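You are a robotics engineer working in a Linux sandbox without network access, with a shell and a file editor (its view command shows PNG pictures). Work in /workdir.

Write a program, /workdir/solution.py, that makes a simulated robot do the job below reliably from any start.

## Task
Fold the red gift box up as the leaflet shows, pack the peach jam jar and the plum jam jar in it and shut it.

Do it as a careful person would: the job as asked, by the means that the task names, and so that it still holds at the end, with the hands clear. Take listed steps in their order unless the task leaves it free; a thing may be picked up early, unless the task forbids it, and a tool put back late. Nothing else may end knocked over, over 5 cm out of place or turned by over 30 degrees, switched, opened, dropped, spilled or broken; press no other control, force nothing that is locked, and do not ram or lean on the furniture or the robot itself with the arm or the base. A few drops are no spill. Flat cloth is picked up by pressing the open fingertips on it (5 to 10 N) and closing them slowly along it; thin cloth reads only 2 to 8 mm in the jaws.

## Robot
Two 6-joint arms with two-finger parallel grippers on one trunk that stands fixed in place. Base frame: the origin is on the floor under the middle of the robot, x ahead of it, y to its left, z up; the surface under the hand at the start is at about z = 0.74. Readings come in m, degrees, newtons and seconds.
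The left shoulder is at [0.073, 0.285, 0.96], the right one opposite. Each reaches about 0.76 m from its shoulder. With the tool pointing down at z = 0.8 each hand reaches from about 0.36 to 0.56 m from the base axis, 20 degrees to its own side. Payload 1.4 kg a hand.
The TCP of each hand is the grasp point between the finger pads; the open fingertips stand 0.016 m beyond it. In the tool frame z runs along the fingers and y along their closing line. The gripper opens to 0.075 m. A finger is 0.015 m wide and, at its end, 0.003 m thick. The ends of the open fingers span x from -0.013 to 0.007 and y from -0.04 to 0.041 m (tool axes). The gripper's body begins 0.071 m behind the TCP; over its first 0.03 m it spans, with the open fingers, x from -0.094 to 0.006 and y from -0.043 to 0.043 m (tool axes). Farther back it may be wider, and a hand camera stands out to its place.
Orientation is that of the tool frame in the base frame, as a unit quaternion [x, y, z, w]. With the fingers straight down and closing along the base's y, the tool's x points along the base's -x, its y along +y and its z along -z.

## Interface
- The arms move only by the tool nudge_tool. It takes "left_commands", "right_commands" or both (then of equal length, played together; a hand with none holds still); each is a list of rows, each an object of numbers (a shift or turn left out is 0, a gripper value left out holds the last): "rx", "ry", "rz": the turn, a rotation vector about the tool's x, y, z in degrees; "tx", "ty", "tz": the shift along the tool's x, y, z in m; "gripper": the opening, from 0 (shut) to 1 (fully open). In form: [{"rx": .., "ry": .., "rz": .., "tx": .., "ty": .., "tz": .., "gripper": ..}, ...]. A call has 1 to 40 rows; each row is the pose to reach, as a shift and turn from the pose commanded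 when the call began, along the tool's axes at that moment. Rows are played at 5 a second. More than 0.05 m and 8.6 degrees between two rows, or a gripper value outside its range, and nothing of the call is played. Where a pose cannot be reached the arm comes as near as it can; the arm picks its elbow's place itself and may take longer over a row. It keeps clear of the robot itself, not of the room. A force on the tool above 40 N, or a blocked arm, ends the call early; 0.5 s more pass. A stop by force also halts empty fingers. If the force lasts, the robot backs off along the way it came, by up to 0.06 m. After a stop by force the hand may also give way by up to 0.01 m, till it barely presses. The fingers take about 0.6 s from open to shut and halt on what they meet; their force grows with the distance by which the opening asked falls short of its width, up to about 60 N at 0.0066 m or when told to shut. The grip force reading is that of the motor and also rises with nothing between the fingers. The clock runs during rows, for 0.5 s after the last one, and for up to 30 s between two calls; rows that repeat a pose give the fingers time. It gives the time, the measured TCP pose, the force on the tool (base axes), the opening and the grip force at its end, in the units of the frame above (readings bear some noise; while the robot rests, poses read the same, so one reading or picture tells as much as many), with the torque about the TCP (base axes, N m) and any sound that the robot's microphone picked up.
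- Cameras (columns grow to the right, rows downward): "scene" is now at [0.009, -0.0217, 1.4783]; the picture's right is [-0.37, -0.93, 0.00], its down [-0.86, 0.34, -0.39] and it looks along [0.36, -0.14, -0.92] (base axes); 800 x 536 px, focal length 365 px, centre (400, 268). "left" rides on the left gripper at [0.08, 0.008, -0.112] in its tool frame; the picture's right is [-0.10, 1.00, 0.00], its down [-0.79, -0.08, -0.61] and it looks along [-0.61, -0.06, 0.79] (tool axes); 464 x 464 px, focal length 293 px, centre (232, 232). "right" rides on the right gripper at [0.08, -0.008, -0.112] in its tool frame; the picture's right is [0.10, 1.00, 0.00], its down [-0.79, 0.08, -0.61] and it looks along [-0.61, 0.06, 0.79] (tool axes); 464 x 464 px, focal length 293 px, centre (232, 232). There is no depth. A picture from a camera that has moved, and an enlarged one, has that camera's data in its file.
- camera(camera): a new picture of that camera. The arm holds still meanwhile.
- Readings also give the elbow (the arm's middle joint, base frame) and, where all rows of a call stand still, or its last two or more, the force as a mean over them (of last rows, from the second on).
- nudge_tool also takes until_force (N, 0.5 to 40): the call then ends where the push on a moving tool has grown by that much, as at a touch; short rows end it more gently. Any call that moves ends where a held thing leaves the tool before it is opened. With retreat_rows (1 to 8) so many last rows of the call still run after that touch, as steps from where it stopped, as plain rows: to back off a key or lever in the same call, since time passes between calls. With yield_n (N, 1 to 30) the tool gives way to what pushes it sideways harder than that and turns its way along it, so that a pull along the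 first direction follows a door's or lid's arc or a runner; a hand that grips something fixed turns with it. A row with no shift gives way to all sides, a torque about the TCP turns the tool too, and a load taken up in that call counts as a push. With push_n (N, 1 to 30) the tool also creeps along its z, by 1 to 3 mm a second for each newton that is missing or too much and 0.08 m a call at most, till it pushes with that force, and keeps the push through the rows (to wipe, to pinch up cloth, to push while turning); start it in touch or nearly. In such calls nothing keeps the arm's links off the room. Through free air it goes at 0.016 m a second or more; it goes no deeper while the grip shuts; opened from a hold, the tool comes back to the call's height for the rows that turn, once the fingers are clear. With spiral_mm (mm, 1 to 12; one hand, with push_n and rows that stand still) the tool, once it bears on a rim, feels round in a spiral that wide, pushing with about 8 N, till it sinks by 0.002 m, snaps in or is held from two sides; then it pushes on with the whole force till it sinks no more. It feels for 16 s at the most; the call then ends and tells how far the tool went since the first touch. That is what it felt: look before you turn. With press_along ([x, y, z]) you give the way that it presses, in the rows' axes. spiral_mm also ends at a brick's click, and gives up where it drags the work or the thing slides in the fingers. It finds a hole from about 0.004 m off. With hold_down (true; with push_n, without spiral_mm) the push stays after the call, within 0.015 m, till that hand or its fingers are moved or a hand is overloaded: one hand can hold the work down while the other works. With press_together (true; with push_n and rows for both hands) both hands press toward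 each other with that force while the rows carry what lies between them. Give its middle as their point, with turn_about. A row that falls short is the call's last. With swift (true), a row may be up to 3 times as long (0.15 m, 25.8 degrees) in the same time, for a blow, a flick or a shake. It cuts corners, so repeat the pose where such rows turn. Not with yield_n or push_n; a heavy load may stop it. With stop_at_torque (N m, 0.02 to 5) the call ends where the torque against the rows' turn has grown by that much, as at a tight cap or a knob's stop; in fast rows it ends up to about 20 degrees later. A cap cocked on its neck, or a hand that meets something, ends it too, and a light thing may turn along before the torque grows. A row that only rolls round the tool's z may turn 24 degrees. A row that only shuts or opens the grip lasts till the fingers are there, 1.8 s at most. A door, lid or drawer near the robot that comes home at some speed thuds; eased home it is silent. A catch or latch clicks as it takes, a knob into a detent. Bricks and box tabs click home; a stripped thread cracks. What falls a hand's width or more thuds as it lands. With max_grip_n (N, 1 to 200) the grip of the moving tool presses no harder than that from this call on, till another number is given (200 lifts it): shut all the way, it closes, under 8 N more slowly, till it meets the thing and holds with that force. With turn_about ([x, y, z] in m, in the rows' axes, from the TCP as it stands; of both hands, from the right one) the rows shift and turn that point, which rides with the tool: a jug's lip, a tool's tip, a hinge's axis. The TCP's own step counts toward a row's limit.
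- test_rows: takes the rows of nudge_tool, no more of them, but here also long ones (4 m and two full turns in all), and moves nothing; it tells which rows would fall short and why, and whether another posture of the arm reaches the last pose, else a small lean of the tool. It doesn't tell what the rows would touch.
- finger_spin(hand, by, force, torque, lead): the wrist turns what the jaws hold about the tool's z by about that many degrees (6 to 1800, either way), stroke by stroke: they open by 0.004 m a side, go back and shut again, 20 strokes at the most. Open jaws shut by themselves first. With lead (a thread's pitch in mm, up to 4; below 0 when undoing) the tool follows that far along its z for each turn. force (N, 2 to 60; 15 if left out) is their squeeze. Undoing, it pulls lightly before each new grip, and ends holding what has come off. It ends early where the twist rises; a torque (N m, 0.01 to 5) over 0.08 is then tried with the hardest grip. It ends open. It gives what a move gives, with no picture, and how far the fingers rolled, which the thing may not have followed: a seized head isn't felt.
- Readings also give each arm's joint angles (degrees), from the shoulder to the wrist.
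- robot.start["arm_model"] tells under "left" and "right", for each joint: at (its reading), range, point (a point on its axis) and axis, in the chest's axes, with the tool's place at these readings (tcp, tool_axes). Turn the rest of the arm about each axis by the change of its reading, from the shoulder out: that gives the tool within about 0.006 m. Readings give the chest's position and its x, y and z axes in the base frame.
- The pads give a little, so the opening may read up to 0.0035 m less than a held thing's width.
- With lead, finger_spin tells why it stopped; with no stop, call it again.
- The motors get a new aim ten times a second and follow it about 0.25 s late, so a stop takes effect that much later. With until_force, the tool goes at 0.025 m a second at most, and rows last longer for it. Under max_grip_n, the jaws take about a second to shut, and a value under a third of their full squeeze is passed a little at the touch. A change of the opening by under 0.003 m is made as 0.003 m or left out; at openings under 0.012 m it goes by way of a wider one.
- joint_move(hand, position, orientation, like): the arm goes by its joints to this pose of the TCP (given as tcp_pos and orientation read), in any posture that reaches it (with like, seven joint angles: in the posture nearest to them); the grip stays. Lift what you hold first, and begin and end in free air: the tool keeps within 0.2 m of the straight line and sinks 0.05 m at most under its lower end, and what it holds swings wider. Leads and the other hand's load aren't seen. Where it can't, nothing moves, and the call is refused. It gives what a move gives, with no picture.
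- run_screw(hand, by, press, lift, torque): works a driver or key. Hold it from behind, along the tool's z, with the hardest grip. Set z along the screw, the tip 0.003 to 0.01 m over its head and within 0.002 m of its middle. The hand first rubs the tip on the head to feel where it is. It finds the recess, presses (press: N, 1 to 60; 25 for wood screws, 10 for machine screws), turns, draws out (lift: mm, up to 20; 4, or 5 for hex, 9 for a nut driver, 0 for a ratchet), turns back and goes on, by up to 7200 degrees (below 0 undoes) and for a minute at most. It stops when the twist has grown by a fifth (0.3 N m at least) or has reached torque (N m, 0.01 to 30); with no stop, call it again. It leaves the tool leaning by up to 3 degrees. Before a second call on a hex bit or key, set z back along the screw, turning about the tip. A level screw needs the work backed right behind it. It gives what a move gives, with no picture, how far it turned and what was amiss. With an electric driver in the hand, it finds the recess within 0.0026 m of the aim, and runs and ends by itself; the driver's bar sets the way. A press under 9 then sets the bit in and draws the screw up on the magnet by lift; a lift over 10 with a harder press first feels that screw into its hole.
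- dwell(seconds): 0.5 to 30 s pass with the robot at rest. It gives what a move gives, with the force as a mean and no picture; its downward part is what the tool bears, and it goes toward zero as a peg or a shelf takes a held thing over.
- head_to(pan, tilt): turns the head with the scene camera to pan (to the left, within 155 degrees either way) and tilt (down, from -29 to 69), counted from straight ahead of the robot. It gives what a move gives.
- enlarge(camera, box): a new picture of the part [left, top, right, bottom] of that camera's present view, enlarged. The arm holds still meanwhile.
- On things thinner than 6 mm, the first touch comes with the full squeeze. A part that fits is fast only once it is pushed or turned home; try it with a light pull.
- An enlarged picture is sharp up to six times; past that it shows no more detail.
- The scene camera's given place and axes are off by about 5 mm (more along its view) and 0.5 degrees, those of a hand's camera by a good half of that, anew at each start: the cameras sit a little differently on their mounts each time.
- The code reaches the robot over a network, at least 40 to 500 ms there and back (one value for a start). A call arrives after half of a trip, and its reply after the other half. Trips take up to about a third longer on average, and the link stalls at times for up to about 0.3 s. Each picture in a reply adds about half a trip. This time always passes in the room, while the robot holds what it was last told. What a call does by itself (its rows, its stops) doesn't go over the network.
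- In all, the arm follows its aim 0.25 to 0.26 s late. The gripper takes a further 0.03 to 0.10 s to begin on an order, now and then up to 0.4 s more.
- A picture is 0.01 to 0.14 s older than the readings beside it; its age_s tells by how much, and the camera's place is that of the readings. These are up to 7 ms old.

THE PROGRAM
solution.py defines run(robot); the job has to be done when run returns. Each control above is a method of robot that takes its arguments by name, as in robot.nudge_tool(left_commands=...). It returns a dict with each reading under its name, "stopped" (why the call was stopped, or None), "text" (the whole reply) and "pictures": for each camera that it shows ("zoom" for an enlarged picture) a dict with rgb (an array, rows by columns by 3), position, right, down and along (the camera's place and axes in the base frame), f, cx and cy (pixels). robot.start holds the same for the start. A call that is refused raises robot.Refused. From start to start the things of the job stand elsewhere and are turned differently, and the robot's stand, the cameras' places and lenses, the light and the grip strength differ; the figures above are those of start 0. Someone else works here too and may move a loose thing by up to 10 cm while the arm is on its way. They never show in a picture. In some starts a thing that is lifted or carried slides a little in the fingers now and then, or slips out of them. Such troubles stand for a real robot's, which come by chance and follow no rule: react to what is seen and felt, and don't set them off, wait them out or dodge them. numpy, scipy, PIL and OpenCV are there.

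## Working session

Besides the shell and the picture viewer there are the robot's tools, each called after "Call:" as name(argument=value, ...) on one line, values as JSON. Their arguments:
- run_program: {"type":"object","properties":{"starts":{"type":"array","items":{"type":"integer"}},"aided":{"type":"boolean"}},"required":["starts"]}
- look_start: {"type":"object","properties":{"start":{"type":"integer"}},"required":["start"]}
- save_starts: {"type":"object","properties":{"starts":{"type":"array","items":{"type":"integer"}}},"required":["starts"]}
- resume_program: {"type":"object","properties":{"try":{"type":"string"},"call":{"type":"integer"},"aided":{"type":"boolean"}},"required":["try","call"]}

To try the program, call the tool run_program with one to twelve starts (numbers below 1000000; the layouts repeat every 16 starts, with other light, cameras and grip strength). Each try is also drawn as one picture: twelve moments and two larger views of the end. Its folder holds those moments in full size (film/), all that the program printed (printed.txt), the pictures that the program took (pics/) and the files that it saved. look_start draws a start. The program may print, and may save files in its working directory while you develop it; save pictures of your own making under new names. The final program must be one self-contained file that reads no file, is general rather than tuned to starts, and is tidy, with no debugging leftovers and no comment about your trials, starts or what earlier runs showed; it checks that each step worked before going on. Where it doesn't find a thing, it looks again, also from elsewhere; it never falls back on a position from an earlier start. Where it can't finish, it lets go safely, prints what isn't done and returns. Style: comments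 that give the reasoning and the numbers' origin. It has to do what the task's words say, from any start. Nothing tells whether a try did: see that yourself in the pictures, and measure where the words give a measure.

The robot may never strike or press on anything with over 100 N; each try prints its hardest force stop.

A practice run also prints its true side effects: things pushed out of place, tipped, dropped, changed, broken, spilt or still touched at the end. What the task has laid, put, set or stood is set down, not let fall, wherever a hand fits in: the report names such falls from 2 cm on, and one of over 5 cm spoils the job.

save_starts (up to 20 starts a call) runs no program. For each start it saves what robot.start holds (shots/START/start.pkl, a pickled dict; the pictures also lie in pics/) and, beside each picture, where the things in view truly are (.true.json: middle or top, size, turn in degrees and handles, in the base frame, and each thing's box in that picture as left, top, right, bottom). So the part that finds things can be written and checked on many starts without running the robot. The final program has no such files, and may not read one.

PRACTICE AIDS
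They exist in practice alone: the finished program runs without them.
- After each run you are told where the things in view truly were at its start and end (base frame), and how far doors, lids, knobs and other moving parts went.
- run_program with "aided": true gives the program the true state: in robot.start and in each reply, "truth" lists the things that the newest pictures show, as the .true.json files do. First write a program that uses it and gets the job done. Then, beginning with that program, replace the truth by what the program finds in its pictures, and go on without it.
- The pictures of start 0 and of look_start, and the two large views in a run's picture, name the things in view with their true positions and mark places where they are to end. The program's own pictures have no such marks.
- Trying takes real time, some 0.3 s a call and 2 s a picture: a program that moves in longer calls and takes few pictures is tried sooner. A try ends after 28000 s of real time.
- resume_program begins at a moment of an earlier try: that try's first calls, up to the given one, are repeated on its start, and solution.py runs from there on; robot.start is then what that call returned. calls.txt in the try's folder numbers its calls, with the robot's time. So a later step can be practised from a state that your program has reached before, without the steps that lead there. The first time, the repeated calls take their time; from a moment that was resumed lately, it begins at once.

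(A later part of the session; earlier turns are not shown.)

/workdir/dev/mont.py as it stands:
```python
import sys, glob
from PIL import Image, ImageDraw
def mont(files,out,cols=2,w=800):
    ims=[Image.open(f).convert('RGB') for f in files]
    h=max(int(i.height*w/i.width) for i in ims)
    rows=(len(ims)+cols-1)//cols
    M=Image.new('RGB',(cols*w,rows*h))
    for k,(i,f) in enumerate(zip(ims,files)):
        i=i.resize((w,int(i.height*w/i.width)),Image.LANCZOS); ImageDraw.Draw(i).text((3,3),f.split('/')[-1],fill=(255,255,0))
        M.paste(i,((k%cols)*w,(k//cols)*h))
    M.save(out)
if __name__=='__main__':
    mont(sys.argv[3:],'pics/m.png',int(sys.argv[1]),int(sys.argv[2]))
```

View /workdir/pics/m.png

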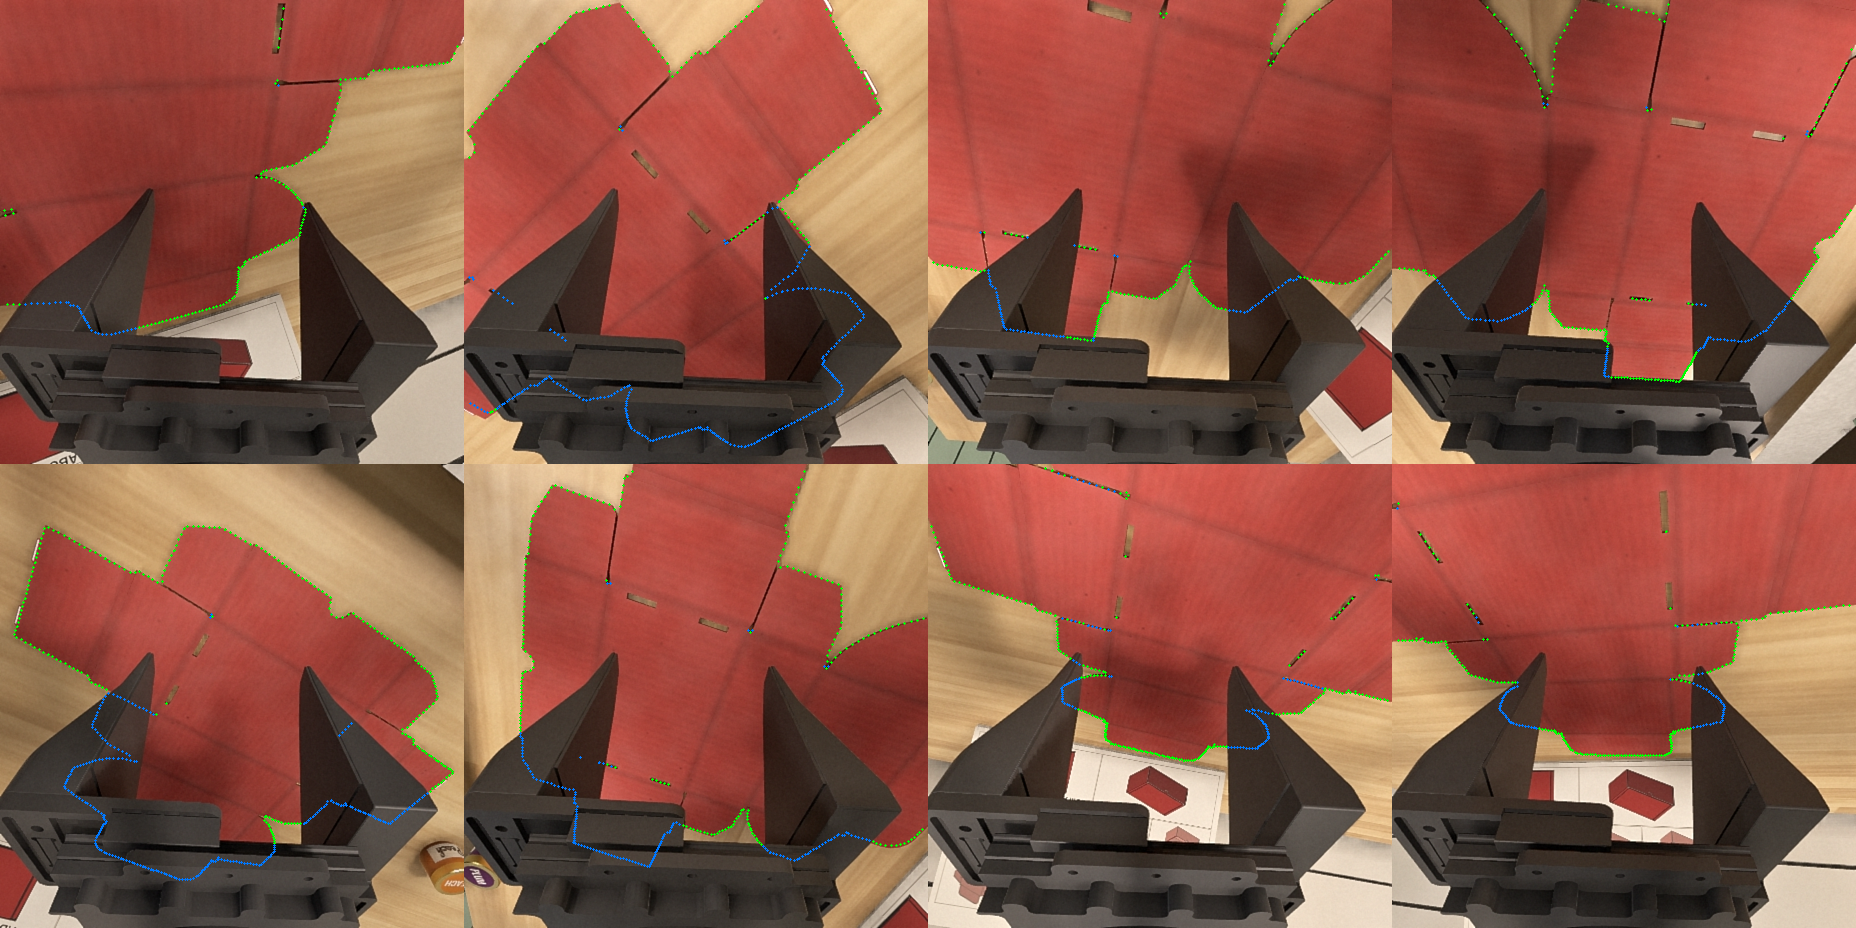

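```bash
cd /workdir; ls; ls dev runs; cat dev/lib1.py
```

```text
dev
pics
runs
shots
solution.py
start0
dev:
e1.py
e2.py
e3.py
e4.py
e5.py
e6.py
geo.py
kin.py
lib0.py
lib1.py
model.py
mont.py
pnp.pkl
pnp.py
rect.py
rect2.py
top.py
v.sh

runs:
002_start1
003_start2
004_start2
005_start2
006_start2
007_start2
008_start2
009_start10
009_start13
009_start2
import numpy as np, pickle, time
from scipy.spatial.transform import Rotation as Rot
np.set_printoptions(precision=4, suppress=True, linewidth=200)
def rotz(d): return Rot.from_euler('z',d,degrees=True).as_matrix()
def rv(v): return Rot.from_rotvec(np.radians(v)).as_matrix()
def unit(v): v=np.array(v,float); return v/np.linalg.norm(v)
def logR(R): return np.degrees(Rot.from_matrix(R).as_rotvec())
DOWN=np.diag([-1.,1,-1]); UP=np.array([0,0,1.]); TIP=.016
SIDE={'left':-1,'right':1}
R0=np.array([[0,0,1.],[0,1,0],[-1,0,0]])
LO=np.array([-148,-88,2,-88,2,-118.]); HI=np.array([173,118,175,88,178,118.])
def ik(hand,p,R):
    s=SIDE[hand]; W=p-R@np.array([.044,0,.1664])-np.array([.06,-.3*s,.96])
    az=np.arctan2(W[1],W[0]); c,n=np.cos(az),np.sin(az)
    M=np.array([[c,n,0],[-n,c,0],[0,0,1]])@R@R0.T
    psi=np.arcsin(np.clip(M[1,0],-1,1)); phi=np.arctan2(-M[2,0],M[0,0]); rho=np.arctan2(-M[1,2],M[1,1])
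    r=np.hypot(W[0],W[1])-.02-.0739*np.cos(phi); h=W[2]+.0739*np.sin(phi); d=np.hypot(r,h)
    a,b=.264,np.hypot(.245,.06)
    if d>a+b-.002: return None
    q2=np.pi/2-np.arctan2(h,r)-np.arccos(np.clip((a*a+d*d-b*b)/(2*a*d),-1,1))
    q4=np.pi-np.arccos(np.clip((a*a+b*b-d*d)/(2*a*b),-1,1))+np.arctan2(.06,.245)
    q5=phi-q2-q4+np.pi/2
    return np.degrees([s*az,q2,q4,q5,np.pi/2-s*psi,s*rho])
def margin(hand,p,R):
    q=ik(hand,p,R)
    return -99 if q is None else min((q-LO).min(),(HI-q).min())
def frame(z,x=None,y=None):
    z=unit(z)
    if x is not None: x=unit(x-z*(z@x)); y=np.cross(z,x)
    else: y=unit(y-z*(z@y)); x=np.cross(y,z)
    return np.c_[x,y,z]
LOG=open('log.txt','w')
def log(*a): print(*a,file=LOG); LOG.flush()
class Arm:
    def __init__(s,robot,name):
        s.name=name; s.sync(robot.start); s.g=robot.start[name+'_grip_width']/.075
    def sync(s,st):
        s.p=np.array(st[s.name+'_tcp_pos']); s.R=Rot.from_quat(st[s.name+'_orientation']).as_matrix()
    def rows(s,wps,step=.02,turn=6):
        out=[]; p,R,g=s.p,s.R,s.g
        for (p1,R1,g1) in wps:
            p1=np.array(p1,float); w=Rot.from_matrix(R.T@R1).as_rotvec()
            n=int(max(1,np.ceil(np.linalg.norm(p1-p)/step),np.ceil(np.degrees(np.linalg.norm(w))/turn)))
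            for i in range(1,n+1):
                out.append((p+(p1-p)*i/n,R@Rot.from_rotvec(w*i/n).as_matrix(),g1))
            p,R,g=p1,R1,g1
        return out
    def enc(s,rows):
        o=[]
        for p,R,g in rows:
            t=s.R.T@(p-s.p); w=logR(s.R.T@R)
            o.append(dict(tx=float(t[0]),ty=float(t[1]),tz=float(t[2]),rx=float(w[0]),ry=float(w[1]),rz=float(w[2]),gripper=float(min(1,max(0,g)))))
        return o
def tip(P,R,g=0,f=0,x=0):
    """pose whose fingertip (f=+-1: inner corner of that finger) is at P"""
    return (np.array(P)-R@np.array([x,f*g*.0375,TIP]),R,g)
class Bot:
    def __init__(s,robot):
        s.r=robot; s.a={n:Arm(robot,n) for n in ('left','right')}; s.last=robot.start; s.T={}; s.up(robot.start); s.n=0
        s.scene=robot.start['pictures'].get('scene')
    def up(s,r):
        s.fresh=set()
        for t in r.get('truth',[]): k=t['name'].replace('red gift box ',''); s.T[k]=t; s.fresh.add(k)
    def box(s):
        b=s.T['red gift box']; s.Rb=rotz(b['yaw']); s.cb=np.array(b['centre']); s.cb[2]=.74
        return s.cb,s.Rb
    def B(s,u,v,z): return s.cb+s.Rb@np.array([u,v,z])/1000
    def move(s,step=.02,turn=6,left=None,right=None,**kw):
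        R={n:s.a[n].rows(w,step,turn) for n,w in (('left',left),('right',right)) if w}
        N=max(len(v) for v in R.values())
        for n in R:
            R[n]+= [R[n][-1]]*(N-len(R[n]))
            m=min(margin(n,p,Q) for p,Q,g in R[n])
            if m<1: log('MARGIN',n,m,ik(n,*R[n][-1][:2]))
        for i in range(0,N,40):
            r=s.r.nudge_tool(**{n+'_commands':s.a[n].enc(v[i:i+40]) for n,v in R.items()},**kw)
            s.last=r; s.up(r)
            for n,v in R.items(): s.a[n].p,s.a[n].R,s.a[n].g=v[i:i+40][-1]
            extra=[l for l in r['text'].split('\n') if not l.startswith(('left_','right_','chest','head','t:','left joints','right joints'))]
            if extra: log('  TEXT',extra)
            if r['stopped']:
                log('  STOP',r['stopped'])
                for n in R: s.a[n].sync(r)
                break
        return r
    def meas(s,n):
        return np.array(s.last[n+'_tcp_pos']),Rot.from_quat(s.last[n+'_orientation']).as_matrix()
    def angles(s,*keys):
        return ' '.join(f"{''.join(w[0] for w in k.split()) if k!='lid' else k}={s.T[k]['now']:.0f}" for k in sorted(s.fresh) if 'now' in s.T[k] and (abs(s.T[k]['now'])>0.5))
    def show(s,n,tag=''):
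        r=s.last; a=s.a[n]; p,R=s.meas(n); b=s.T['red gift box']
        t=s.Rb.T@(p+R[:,2]*TIP-s.cb)*1000
        log(tag,n[0],'t',r['t'],'tip',t.round(1),'err',(s.Rb.T@(p-a.p)*1000).round(1),'rot',logR(R@a.R.T).round(1),'F',(s.Rb.T@np.array(r[n+'_wrist_force'])).round(1),'w',r[n+'_grip_width'],'|',s.angles(),'| box',(s.Rb.T@(np.array(b['centre'])-s.cb)*1000).round(0),b['yaw'],b['tilt'])
    def look(s,cam='scene'):
        r=s.r.camera(camera=cam); s.up(r)
        if cam=='scene': s.scene=r['pictures']['scene']
        return r['pictures'][cam]
    def zoom(s,P,half,cam=None):
        c=cam or s.scene; d=np.array(P)-c['position']; z=d@c['along']
        x=d@c['right']/z*c['f']+c['cx']; y=d@c['down']/z*c['f']+c['cy']; h=half/z*c['f']
        r=s.r.enlarge(camera='scene',box=[int(max(0,x-h*1.49)),int(max(0,y-h)),int(min(800,x+h*1.49)),int(min(536,y+h))]); s.up(r)
        return r['pictures']['zoom']
def e2(th): return np.array([np.cos(np.radians(th)),np.sin(np.radians(th))])
class Flap:
    """2D helper: hinge point H (world), outward unit o, second axis n (world)"""
    def __init__(s,b,hand,H,o,R,x,n=UP):
        s.b,s.hand,s.H,s.o,s.R,s.n=b,hand,H,o,R,n; s.ax=np.cross(o,n); s.R0=frame(-n,x=x)
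    def pose(s,q,a):
        return tip(s.H+(s.o*q[0]+s.n*q[1])/1000,rv(-s.ax*a)@s.R0)
    def at(s,th,a,d=12,press=0):
        f=e2(90-a)
        if th<90-a: q=e2(th)*(s.R-press)-f*d+e2(-a)*4.5
        else: q=e2(th)*(s.R-d)+e2(th-90)*4.5
        return s.pose(q,a)
    def go(s,w,**k): return s.b.move(**{s.hand:w},**k)
    def pick(s,top=32,dl=20):
        b=s.b; P=lambda r,z: s.pose((s.R+3+r,z-1.5),0)
        s.go([P(14,60),P(10,8)],step=.03); zp=None
        for z in np.arange(4,-14,-2):
            s.go([P(10,z)]); zm=b.meas(s.hand)[0][2]*1000
            if zp is not None and zp-zm<.7 and z<=2: break
            zp=zm
        zc=z+3
        s.go([P(10,zc),P(-7,zc),P(-7,zc-6),P(-dl,zc-3)],step=.003); b.show(s.hand,'pressed')
        w=[]
        for p in np.arange(5,top+1,5):
            c,n=e2(p); w.append(P((s.R-dl)*c-s.R,zc+3+(s.R-dl*.4)*n))
        s.go(w); b.show(s.hand,'carried')
        s.go([P(15,s.R*.6)]); b.show(s.hand,'off')
    def fold(s,th0,th1,a0=15,a1=30,d=12):
        d0=min(d,s.R*np.sin(np.radians(th0))-2)
        p=s.at(th0,a0,d0,-12); s.go([(p[0]+s.n*.05,p[1],0),p],step=.03)
        w=[]
        for th in np.linspace(th0,th1,int((th1-th0)/6)+2):
            a=np.interp(th,[th0,70,110,170],[a0,a1,a1*.5,0])
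            w.append(s.at(th,a,d0 if th<60 else d,np.interp(th,[30,60],[8,0])))
        s.go(w+[w[-1]]); s.b.show(s.hand,f'fold {th1}')
        return w
    def leave(s,w,th):
        w=[s.at(t,10,12) for t in np.arange(th,100,-10)]+[s.pose((10,s.R+15),10),s.pose((s.R+15,s.R+15),10)]
        s.go(w); s.b.show(s.hand,'rest')
def fk(hand,q):
    s=SIDE[hand]; q=np.radians(q); a2=q[1]; a3=a2+q[2]-np.pi/2; ph=a3+q[3]
    r=.02+.264*np.sin(a2)+.245*np.cos(a3)+.06*np.sin(a3)+.0739*np.cos(ph)
    h=.264*np.cos(a2)-.245*np.sin(a3)+.06*np.cos(a3)-.0739*np.sin(ph)
    az=s*q[0]; R=Rot.from_euler('Z',az).as_matrix()@Rot.from_euler('YZX',[ph,s*(np.pi/2-q[4]),s*q[5]]).as_matrix()@R0
    W=np.array([.06+r*np.cos(az),-.3*s+r*np.sin(az),.96+h])
    return W+R@np.array([.044,0,.1664]),R
def jpath(hand,a,p,R,g,n=None):
    q0=ik(hand,a.p,a.R); q1=ik(hand,p,R); n=n or int(np.abs(q1-q0).max()/4)+1
    return [(*fk(hand,q0+(q1-q0)*i/n),g) for i in range(1,n+1)]
PARK={'left':(np.array([.27,.47,.97]),rotz(20)@DOWN),'right':(np.array([.27,-.47,.97]),rotz(-20)@DOWN)}
```

```bash
cd /workdir; cat dev/model.py; cat dev/pnp.py; cat dev/e6.py; cat dev/v.sh
```

```text
import numpy as np, cv2
from scipy.spatial.transform import Rotation as Rot
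X,Y,Z=np.eye(3)
def turn(axis,deg): return Rot.from_rotvec(np.radians(deg)*np.asarray(axis,float)).as_matrix()
CARD=3.0
def mirrored(half): return half+[(-u,v) for u,v in half[::-1]]
def panel_table():
    ear=[(90,59.5),(138,59.5),(142,63.5),(142,106.5),(117.3,120.7),(90,122.3)]
    P=[('floor',None,(0,0),X,mirrored([(93.3,-56.5),(93.3,56.5)])),
       ('front','floor',(0,-56.5),-X,mirrored([(90,-56.5),(90,-124.4),(11,-124.4),(9.3,-119),(5.5,-115),(0.1,-113.3)])),
       ('back','floor',(0,56.5),X,mirrored([(90,56.5),(90,124.6)])),
       ('lid','back',(0,124.6),X,mirrored([(82.3,124.6),(82.3,234.3)])),
       ('tuck','lid',(0,234.3),X,mirrored([(77.2,234.3),(77.2,275),(75.9,282.4),(70.8,290),(63.9,294.8),(55.8,296.5)]))]
    for s,t in ((1,'R'),(-1,'L')):
        m=lambda pts,k=1:[(s*u,k*v) for u,v in pts]
        P+=[('fear'+t,'front',(90*s,0),-s*Y,m(ear,-1)),('bear'+t,'back',(90*s,0),-s*Y,m(ear)),
            ('outer'+t,'floor',(93.3*s,0),-s*Y,m([(93.3,-58.3),(161.3,-58.3),(161.3,58.3),(93.3,58.3)])),
            ('top'+t,'outer'+t,(161.3*s,0),-s*Y,m([(161.3,-54),(168.1,-53.7),(168.1,53.7),(161.3,54)])),
            ('inner'+t,'top'+t,(168.1*s,0),-s*Y,m([(168.1,-53.7),(233.6,-50.6),(233.6,50.6),(168.1,53.7)])),
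            ('wing'+t,'lid',(82*s,0),-s*Y,m([(82,127.2),(91,128.3),(100,131.5),(108.5,136.8),(121,147),(131.5,160),(140.6,173.2),(140.6,207.2),(82,228)]))]
    return P
PANELS=panel_table(); NAMES=[p[0] for p in PANELS]; IDX={n:i for i,n in enumerate(NAMES)}; NP=len(PANELS)
PARENT=[IDX.get(p[1]) for p in PANELS]
HINGE=np.array([(*p[2],CARD/2) for p in PANELS]); AXIS=np.array([p[3] for p in PANELS])
CARRIES=np.eye(NP,dtype=bool)
for i in range(1,NP): CARRIES[:,i]|=CARRIES[:,PARENT[i]]
SLOTS=[[(s*84.2,k*18),(s*88.6,k*18),(s*88.6,k*41),(s*84.2,k*41)] for s in (1,-1) for k in (1,-1)]
MAP0=np.array([250,140]); MAPS=2
def panel_map():
    M=np.full((450*MAPS,500*MAPS),255,np.uint8)
    for i,p in enumerate(PANELS): cv2.fillPoly(M,[np.round((np.array(p[4])+MAP0)*MAPS*8).astype(np.int32)],i,shift=3)
    return M
MAP=panel_map()
def which_panel(uv):
    ij=np.clip(np.round((uv+MAP0)*MAPS),0,[MAP.shape[1]-1,MAP.shape[0]-1]).astype(int)
    return MAP[ij[...,1],ij[...,0]]
def edge_samples(step=4):
    S=[]
    for i,poly,hole in [(i,p[4],False) for i,p in enumerate(PANELS)]+[(0,s,True) for s in SLOTS]:
        poly=np.array(poly,float); nxt=np.roll(poly,-1,0)
        ccw=np.sign(np.sum(poly[:,0]*nxt[:,1]-poly[:,1]*nxt[:,0]))*(-1 if hole else 1)
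        for a,b in zip(poly,nxt):
            L=np.linalg.norm(b-a)
            if L<4: continue
            t=(b-a)/L; n=ccw*np.array([t[1],-t[0]]); k=max(1,int(L/step))
            for f in (np.arange(k)+.5)/k:
                q=a+(b-a)*f; other=which_panel(q+n*.8)
                joined=not hole and other!=255 and other!=i and (PARENT[other]==i or PARENT[i]==other)
                S.append((i,*q,*t,*n,max(i,other) if joined else 0))
    S=np.array(S); z=np.zeros(len(S))
    return S[:,0].astype(int),np.c_[S[:,1:3],z+CARD/2],np.c_[S[:,3:5],z],np.c_[S[:,5:7],z],S[:,7].astype(int)
E_PANEL,E_POINT,E_ALONG,E_OUT,E_FOLD=edge_samples()
def frames(pose,ang):
    """pose=(x,y,yaw); returns R,t taking flat blank coordinates to the base frame"""
    R=np.zeros((NP,3,3)); t=np.zeros((NP,3)); R[0]=turn(Z,pose[2]); t[0]=(pose[0],pose[1],pose[3] if len(pose)>3 else 740)
    r=Rot.from_rotvec(AXIS*np.radians(ang)[:,None]).as_matrix()
    for i in range(1,NP):
        j=PARENT[i]; R[i]=R[j]@r[i]; t[i]=t[j]+R[j]@(HINGE[i]-r[i]@HINGE[i])
    return R,t
def hits(R,t,eye,P):
    """for each panel and each ray eye->P: fraction of the ray at which it is hit, inf if not"""
    e=np.einsum('kji,kj->ki',R,eye-t); d=np.einsum('kji,nj->kni',R,P-eye)
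    face=np.where(e[:,2]>CARD/2,CARD,0)
    with np.errstate(all='ignore'): f=(face-e[:,2])[:,None]/d[...,2]
    f=np.nan_to_num(f,nan=-1,posinf=-1,neginf=-1)
    uv=e[:,None,:2]+f[...,None]*d[...,:2]
    return np.where((which_panel(uv)==np.arange(NP)[:,None])&(f>0),f,np.inf)
class View:
    def __init__(s,pic):
        s.rgb=np.ascontiguousarray(pic['rgb']); s.f,s.c=pic['f'],np.array([pic['cx'],pic['cy']])-.5
        s.eye=np.array(pic['position'])*1000; s.R=Rot.from_matrix(np.c_[pic['right'],pic['down'],pic['along']]).as_matrix()
        g=cv2.GaussianBlur(s.rgb.astype('f4'),(0,0),.6)
        s.red=(g[...,0]-g[...,1])/(g[...,0]+g[...,1]+12); s.h,s.w=s.red.shape; s.g=g
    def project(s,P):
        q=(P-s.eye)@s.R; z=np.maximum(q[...,2:],1e-3)
        return q[...,:2]/z*s.f+s.c,q[...,2]
    def ray(s,px): return np.concatenate([(px-s.c)/s.f,np.ones(px.shape[:-1]+(1,))],-1)@s.R.T
    def sample(s,img,px): return cv2.remap(img,px[...,0].astype('f4'),px[...,1].astype('f4'),cv2.INTER_LINEAR,borderMode=cv2.BORDER_REPLICATE)
def visible_edges(v,R,t):
    Rn=R[E_PANEL]; mid=np.einsum('nij,nj->ni',Rn,E_POINT)+t[E_PANEL]; nrm=Rn[:,:,2]
    out=np.einsum('nij,nj->ni',Rn,E_OUT); along=np.einsum('nij,nj->ni',Rn,E_ALONG)
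    to=v.eye-mid; to/=np.linalg.norm(to,axis=1)[:,None]; facing=(to*nrm).sum(1)
    P=mid+nrm*np.sign(facing)[:,None]*CARD/2
    px,z=v.project(P); d=v.project(P+along)[0]-px; n=np.c_[d[:,1],-d[:,0]]/np.maximum(np.linalg.norm(d,axis=1),1e-9)[:,None]
    n*=np.sign(((v.project(P+out)[0]-px)*n).sum(1))[:,None]
    ok=(z>40)&(px>3).all(1)&(px[:,0]<v.w-4)&(px[:,1]<v.h-4)&(np.abs(facing)>.12)
    i=np.flatnonzero(ok)
    ok[i]=hits(R,t,v.eye,(P-out*1.)[i]).min(0)>1-2/z[i]
    i=np.flatnonzero(ok)
    bare=np.isinf(hits(R,t,v.eye,v.eye+v.ray(px[i]+n[i]*3)*z[i,None]).min(0))
    strip=((to*out).sum(1)*CARD*v.f/z>1.5)&(E_FOLD==0)
    ok[i]=bare|strip[i]
    return np.flatnonzero(ok),P[ok],px[ok],n[ok],z[ok]
def find_edges(v,px,n,reach):
    k=np.arange(-reach-2,reach+3); line=px[:,None]+n[:,None]*k[:,None]
    p=v.sample(v.red,line); drop=p[:,:-2]-p[:,2:]
    good=(drop[:,1:-1]>=drop[:,:-2])&(drop[:,1:-1]>drop[:,2:])&(drop[:,1:-1]>.07)&(p[:,:-4]>.27)
    out=v.sample(v.g,line)[:,4:]; 
    cost=np.where(good,np.abs(k[2:-2]),np.inf); j=cost.argmin(1); r=np.arange(len(j))
    a,b,c=drop[r,j],drop[r,j+1],drop[r,j+2]
    return k[j+2]+np.clip(.5*(a-c)/np.minimum(a-2*b+c,-1e-6),-.5,.5),np.isfinite(cost[r,j])
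def gradient(v,P,px,n,z):
    """px of edge motion along n per mm of point motion"""
    return (np.c_[n*v.f,-((px-v.c)*n).sum(1)]/z[:,None])@v.R.T
def draw(v,R,t,scale=1):
    im=cv2.resize(v.rgb,None,fx=scale,fy=scale,interpolation=cv2.INTER_CUBIC); i,P,px,n,z=visible_edges(v,R,t)
    d,ok=find_edges(v,px,n,3)
    for p,o in zip(px,ok): cv2.circle(im,tuple(np.round(((p+.5)*scale-.5)*16).astype(int).tolist()),16,(0,255,0) if o else (0,120,255),-1,shift=4)
    return im[...,::-1]
import sys,pickle; sys.path.insert(0,'dev')
from model import *
np.set_printoptions(precision=1,suppress=True,linewidth=200)
def pnp(v,R,t,hand):
    eye0,R0=v.eye.copy(),v.R.copy(); x=np.zeros(6); pr=np.diag(1/np.array([8,8,8,.08,.08,.08])**2)
    piv=eye0+R0[:,2]*150
    for reach in (25,25,18,12,8,5,3,3,3):
        i,P,px,n,z=visible_edges(v,R,t)
        d,ok=find_edges(v,px,n,reach)
        if hand:
            o=v.sample(v.g,(px+n*(d+5)[:,None])[:,None])[:,0]; ok&=~((o[:,0]<1.15*o[:,2]+5)&(o[:,0]<120))
            ok&=px[:,1]<320
        g=gradient(v,P,px,n,z); J=-np.c_[g,np.cross(P-piv,g)]
        sg=max(.7,reach/4); w=ok/(1+(d/sg)**2)/sg**2
        H=J.T@(J*w[:,None])+pr; x=x+np.linalg.solve(H,J.T@(w*d)-pr@x)
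        Q=Rot.from_rotvec(x[3:]).as_matrix(); v.R=Q@R0; v.eye=piv+Q@(eye0-piv)+x[:3]
    return x,ok.sum(),len(ok),np.median(d[ok]),np.std(d[ok]),H,piv
if __name__=='__main__':
  out={}
  for st in (2,13,10):
    D,T=pickle.load(open(f'runs/009_start{st}/data.pkl','rb')); b=T['red gift box']
    R,t=frames((b['centre'][0]*1000,b['centre'][1]*1000,b['yaw']),np.zeros(NP)); ims=[]; out[st]=[]
    for d in D:
        v=View(d[1]); hand=d[0] in('left','right'); x,a,bb,m,s,H,piv=pnp(v,R,t,hand)
        if st==2 and (not hand or d[0]=='right'): print(d[0],x[:3],np.degrees(x[3:]),a,bb,round(m,2),round(s,2),np.sqrt(np.diag(np.linalg.inv(H)))[:3], d[2][d[0]+'_joint angles'] if hand else '')
        if hand: ims.append(draw(v,R,t)); out[st].append((d[0],d[2],d[1],v.eye,v.R,H,piv,a,bb,s))
    if st==2: cv2.imwrite('pics/m.png',np.vstack([np.hstack(ims[i*4:i*4+4]) for i in range(2)]))
  pickle.dump(out,open('dev/pnp.pkl','wb'))
def run(robot):
    b=Bot(robot); b.box(); U,V=b.Rb[:,0],b.Rb[:,1]
    b.move(**{n:jpath(n,b.a[n],*PARK[n],1) for n in PARK},step=.045,turn=8)
    robot.head_to(pan=0,tilt=60); D=[]
    D.append(('scene',b.look(),None))
    for u,v,h in ((0,80,.25),(-140,0,.1),(140,0,.1),(0,-60,.1),(0,210,.11)): D.append(('zoom',b.zoom(b.B(u,v,0),h),None))
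    rng=np.random.default_rng(1)
    for n in ('right','left'):
        a=b.a[n]; k=0
        while k<22:
            T=b.B(rng.uniform(-150,150),rng.uniform(-100,150),rng.uniform(70,140))
            az=rng.uniform(-180,180); R=rv(np.r_[e2(az),0]*rng.uniform(0,55))@rotz(rng.uniform(-100,100))@DOWN
            p=T-R[:,2]*TIP
            if margin(n,p,R)<6: continue
            w=jpath(n,a,p,R,1)
            pts=np.array([[0,.04,.016],[0,-.04,.016],[.1,0,-.12],[-.094,.06,-.07],[-.094,-.06,-.07],[-.044,0,-.2]])
            P=np.concatenate([x[0]+pts@x[1].T for x in w])
            if P[:,2].min()<.79 or P[:,0].min()<.2 or P[:,0].max()>.6: continue
            cam=p+R@[.08,0,-.112]; d=R@[-.45,0,.89]
            if d[2]>-.5: continue
            hit=b.Rb.T@(cam+d*(.74-cam[2])/d[2]-b.cb)
            if np.hypot(hit[0],hit[1]-.05)>.13: continue
            k+=1; r=b.move(**{n:w+[w[-1]]},step=.045,turn=8); b.show(n)
            D.append((n,b.look(n),{x:y for x,y in r.items() if x not in('pictures','truth')},a.p.copy(),a.R.copy()))
        b.move(**{n:jpath(n,a,*PARK[n],1)},step=.045,turn=8)
    pickle.dump((D,b.T),open('data.pkl','wb'))
#!/bin/bash
# usage: v.sh cols width : log + montage of the newest run
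d=$(ls -d runs/* | sort | tail -1); echo $d; cut -c1-220 $d/log.txt; tail -5 $d/printed.txt
python3 dev/mont.py ${1:-4} ${2:-400} $(ls $d/pics/*.png | grep -v '/000_' | grep -v scene)
```

View /workdir/start0/pics/000_scene.png

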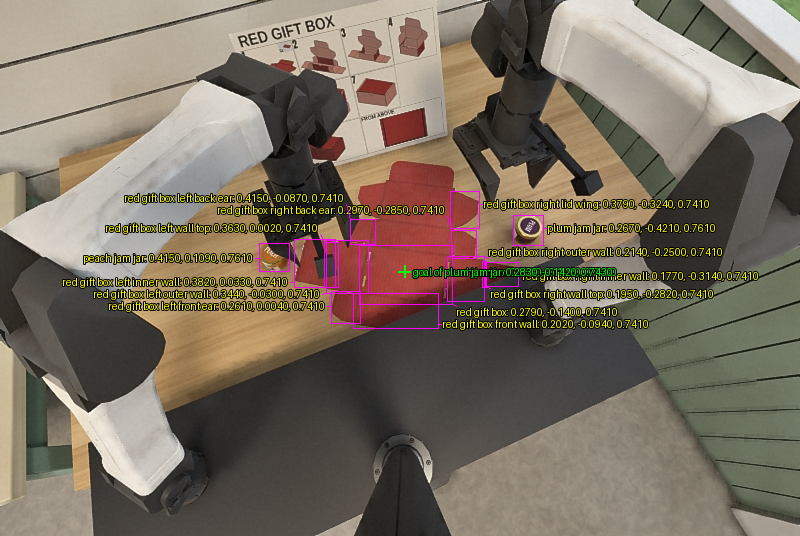

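```bash
cd /workdir; ls pics; ls runs/009_start2 runs/009_start2/pics | head -40; cat shots/2/pics/000_scene.true.json | head -c 5000
```

```text
m.png
m0.png
m1.png
m2.png
m3.png
rect.png
runs/009_start2:
calls.txt
data.pkl
film
film.png
log.txt
pics
printed.txt
solution.py

runs/009_start2/pics:
000_left.json
000_left.png
000_right.json
000_right.png
000_scene.json
000_scene.png
003_scene.json
003_scene.png
004_zoom.json
004_zoom.png
005_zoom.json
005_zoom.png
006_zoom.json
006_zoom.png
007_zoom.json
007_zoom.png
008_zoom.json
008_zoom.png
010_right.json
010_right.png
013_right.json
013_right.png
015_right.json
015_right.png
019_right.json
019_right.png
022_right.json
022_right.png
025_right.json
{"time_s": 0.0, "things": [{"name": "red gift box", "centre": [0.408, -0.059, 0.741], "size": [0.186, 0.113, 0.003], "yaw": -94.0, "tilt": 0, "foot_top_z": [0.74, 0.743], "box": [328, 228, 410, 283]}, {"name": "peach jam jar", "centre": [0.488, 0.273, 0.761], "size": [0.054, 0.054, 0.042], "yaw": -65.0, "tilt": 0, "foot_top_z": [0.74, 0.782], "box": [212, 244, 242, 271]}, {"name": "red gift box inside", "top": [0.412, -0.059, 0.743], "size": [0.142, 0.086], "yaw": -94.0}, {"name": "plum jam jar", "centre": [0.243, -0.339, 0.761], "size": [0.054, 0.054, 0.042], "yaw": -74.0, "tilt": 0, "foot_top_z": [0.74, 0.782], "box": [486, 264, 513, 291]}, {"name": "red gift box right front ear", "centre": [0.312, -0.168, 0.741], "handles": [[0.314, -0.187, 0.741]], "moves": "turns", "axis": [-1.0, 0.06, 0.0], "pivot": [0.311, -0.143, 0.741], "now": -0.0, "shut_open": [90.0, 0.0], "box": [409, 263, 434, 290]}, {"name": "red gift box right wall top", "centre": [0.397, -0.223, 0.741], "moves": "turns", "axis": [-1.0, 0.06, 0.0], "pivot": [0.398, -0.22, 0.741], "now": 0.0, "shut_open": [90.0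, 0.0], "box": [424, 223, 438, 259]}, {"name": "red gift box right inner wall", "centre": [0.395, -0.26, 0.741], "handles": [[0.393, -0.286, 0.741]], "moves": "turns", "axis": [-1.0, 0.06, 0.0], "pivot": [0.397, -0.226, 0.741], "now": 0.0, "shut_open": [90.0, 0.0], "box": [427, 219, 463, 259]}, {"name": "red gift box right outer wall", "centre": [0.4, -0.186, 0.741], "moves": "turns", "axis": [-1.0, 0.06, 0.0], "pivot": [0.402, -0.152, 0.741], "now": -0.0, "shut_open": [90.0, 0.0], "box": [399, 223, 436, 266]}, {"name": "red gift box right back ear", "centre": [0.489, -0.179, 0.741], "handles": [[0.484, -0.198, 0.741]], "moves": "turns", "axis": [-1.0, 0.06, 0.0], "pivot": [0.493, -0.154, 0.741], "now": 0.0, "shut_open": [90.0, 0.0], "box": [392, 207, 416, 228]}, {"name": "red gift box front wall", "centre": [0.318, -0.053, 0.741], "moves": "turns", "axis": [0.06, 1.0, 0.0], "pivot": [0.351, -0.055, 0.741], "now": 0.0, "shut_open": [90.0, 0.0], "box": [336, 266, 416, 308]}, {"name": "red gift box back wall", "centre": [0.498, -0.064, 0.741], "moves": "turns", "axis": [-0.06, -1.0, 0.0], "pivot": [0.464, -0.062, 0.741], "now": -0.0, "shut_open": [90.0, 0.0], "box": [326, 207, 398, 242]}, {"name": "red gift box right lid wing", "centre": [0.58, -0.177, 0.741], "handles": [[0.589, -0.203, 0.741]], "moves": "turns", "axis": [-1.0, 0.06, 0.0], "pivot": [0.58, -0.152, 0.741], "now": 0.0, "shut_open": [90.0, 0.0], "box": [381, 179, 406, 208]}, {"name": "red gift box left front ear", "centre": [0.326, 0.062, 0.741], "handles": [[0.331, 0.081, 0.741]], "moves": "turns", "axis": [1.0, -0.06, 0.0], "pivot": [0.322, 0.037, 0.741], "now": -0.0, "shut_open": [90.0, 0.0], "box": [315, 283, 341, 309]}, {"name": "red gift box lid", "centre": [0.587, -0.07, 0.741], "moves": "turns", "axis":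 [-0.06, -1.0, 0.0], "pivot": [0.532, -0.066, 0.741], "now": -0.0, "shut_open": [90.0, 0.0], "box": [322, 177, 389, 220]}, {"name": "red gift box left outer wall", "centre": [0.416, 0.069, 0.741], "moves": "turns", "axis": [1.0, -0.06, 0.0], "pivot": [0.414, 0.035, 0.741], "now": -0.0, "shut_open": [90.0, 0.0], "box": [301, 243, 335, 289]}, {"name": "red gift box left back ear", "centre": [0.504, 0.051, 0.741], "handles": [[0.501, 0.07, 0.741]], "moves": "turns", "axis": [1.0, -0.06, 0.0], "pivot": [0.504, 0.025, 0.741], "now": 0.0, "shut_open": [90.0, 0.0], "box": [307, 221, 329, 246]}]}
```

```bash
cd /workdir; ls runs/002_start1/pics | head -40; python3 dev/mont.py 4 400 runs/009_start2/pics/00[3-8]*.png runs/009_start2/pics/01*_right.png runs/009_start2/pics/022_right.png runs/009_start2/pics/025_right.png
```

```text
000_left.json
000_left.png
000_right.json
000_right.png
000_scene.json
000_scene.png
001_zoom.json
001_zoom.png
002_zoom.json
002_zoom.png
003_zoom.json
003_zoom.png
004_zoom.json
004_zoom.png
005_zoom.json
005_zoom.png
006_zoom.json
006_zoom.png
007_zoom.json
007_zoom.png
```

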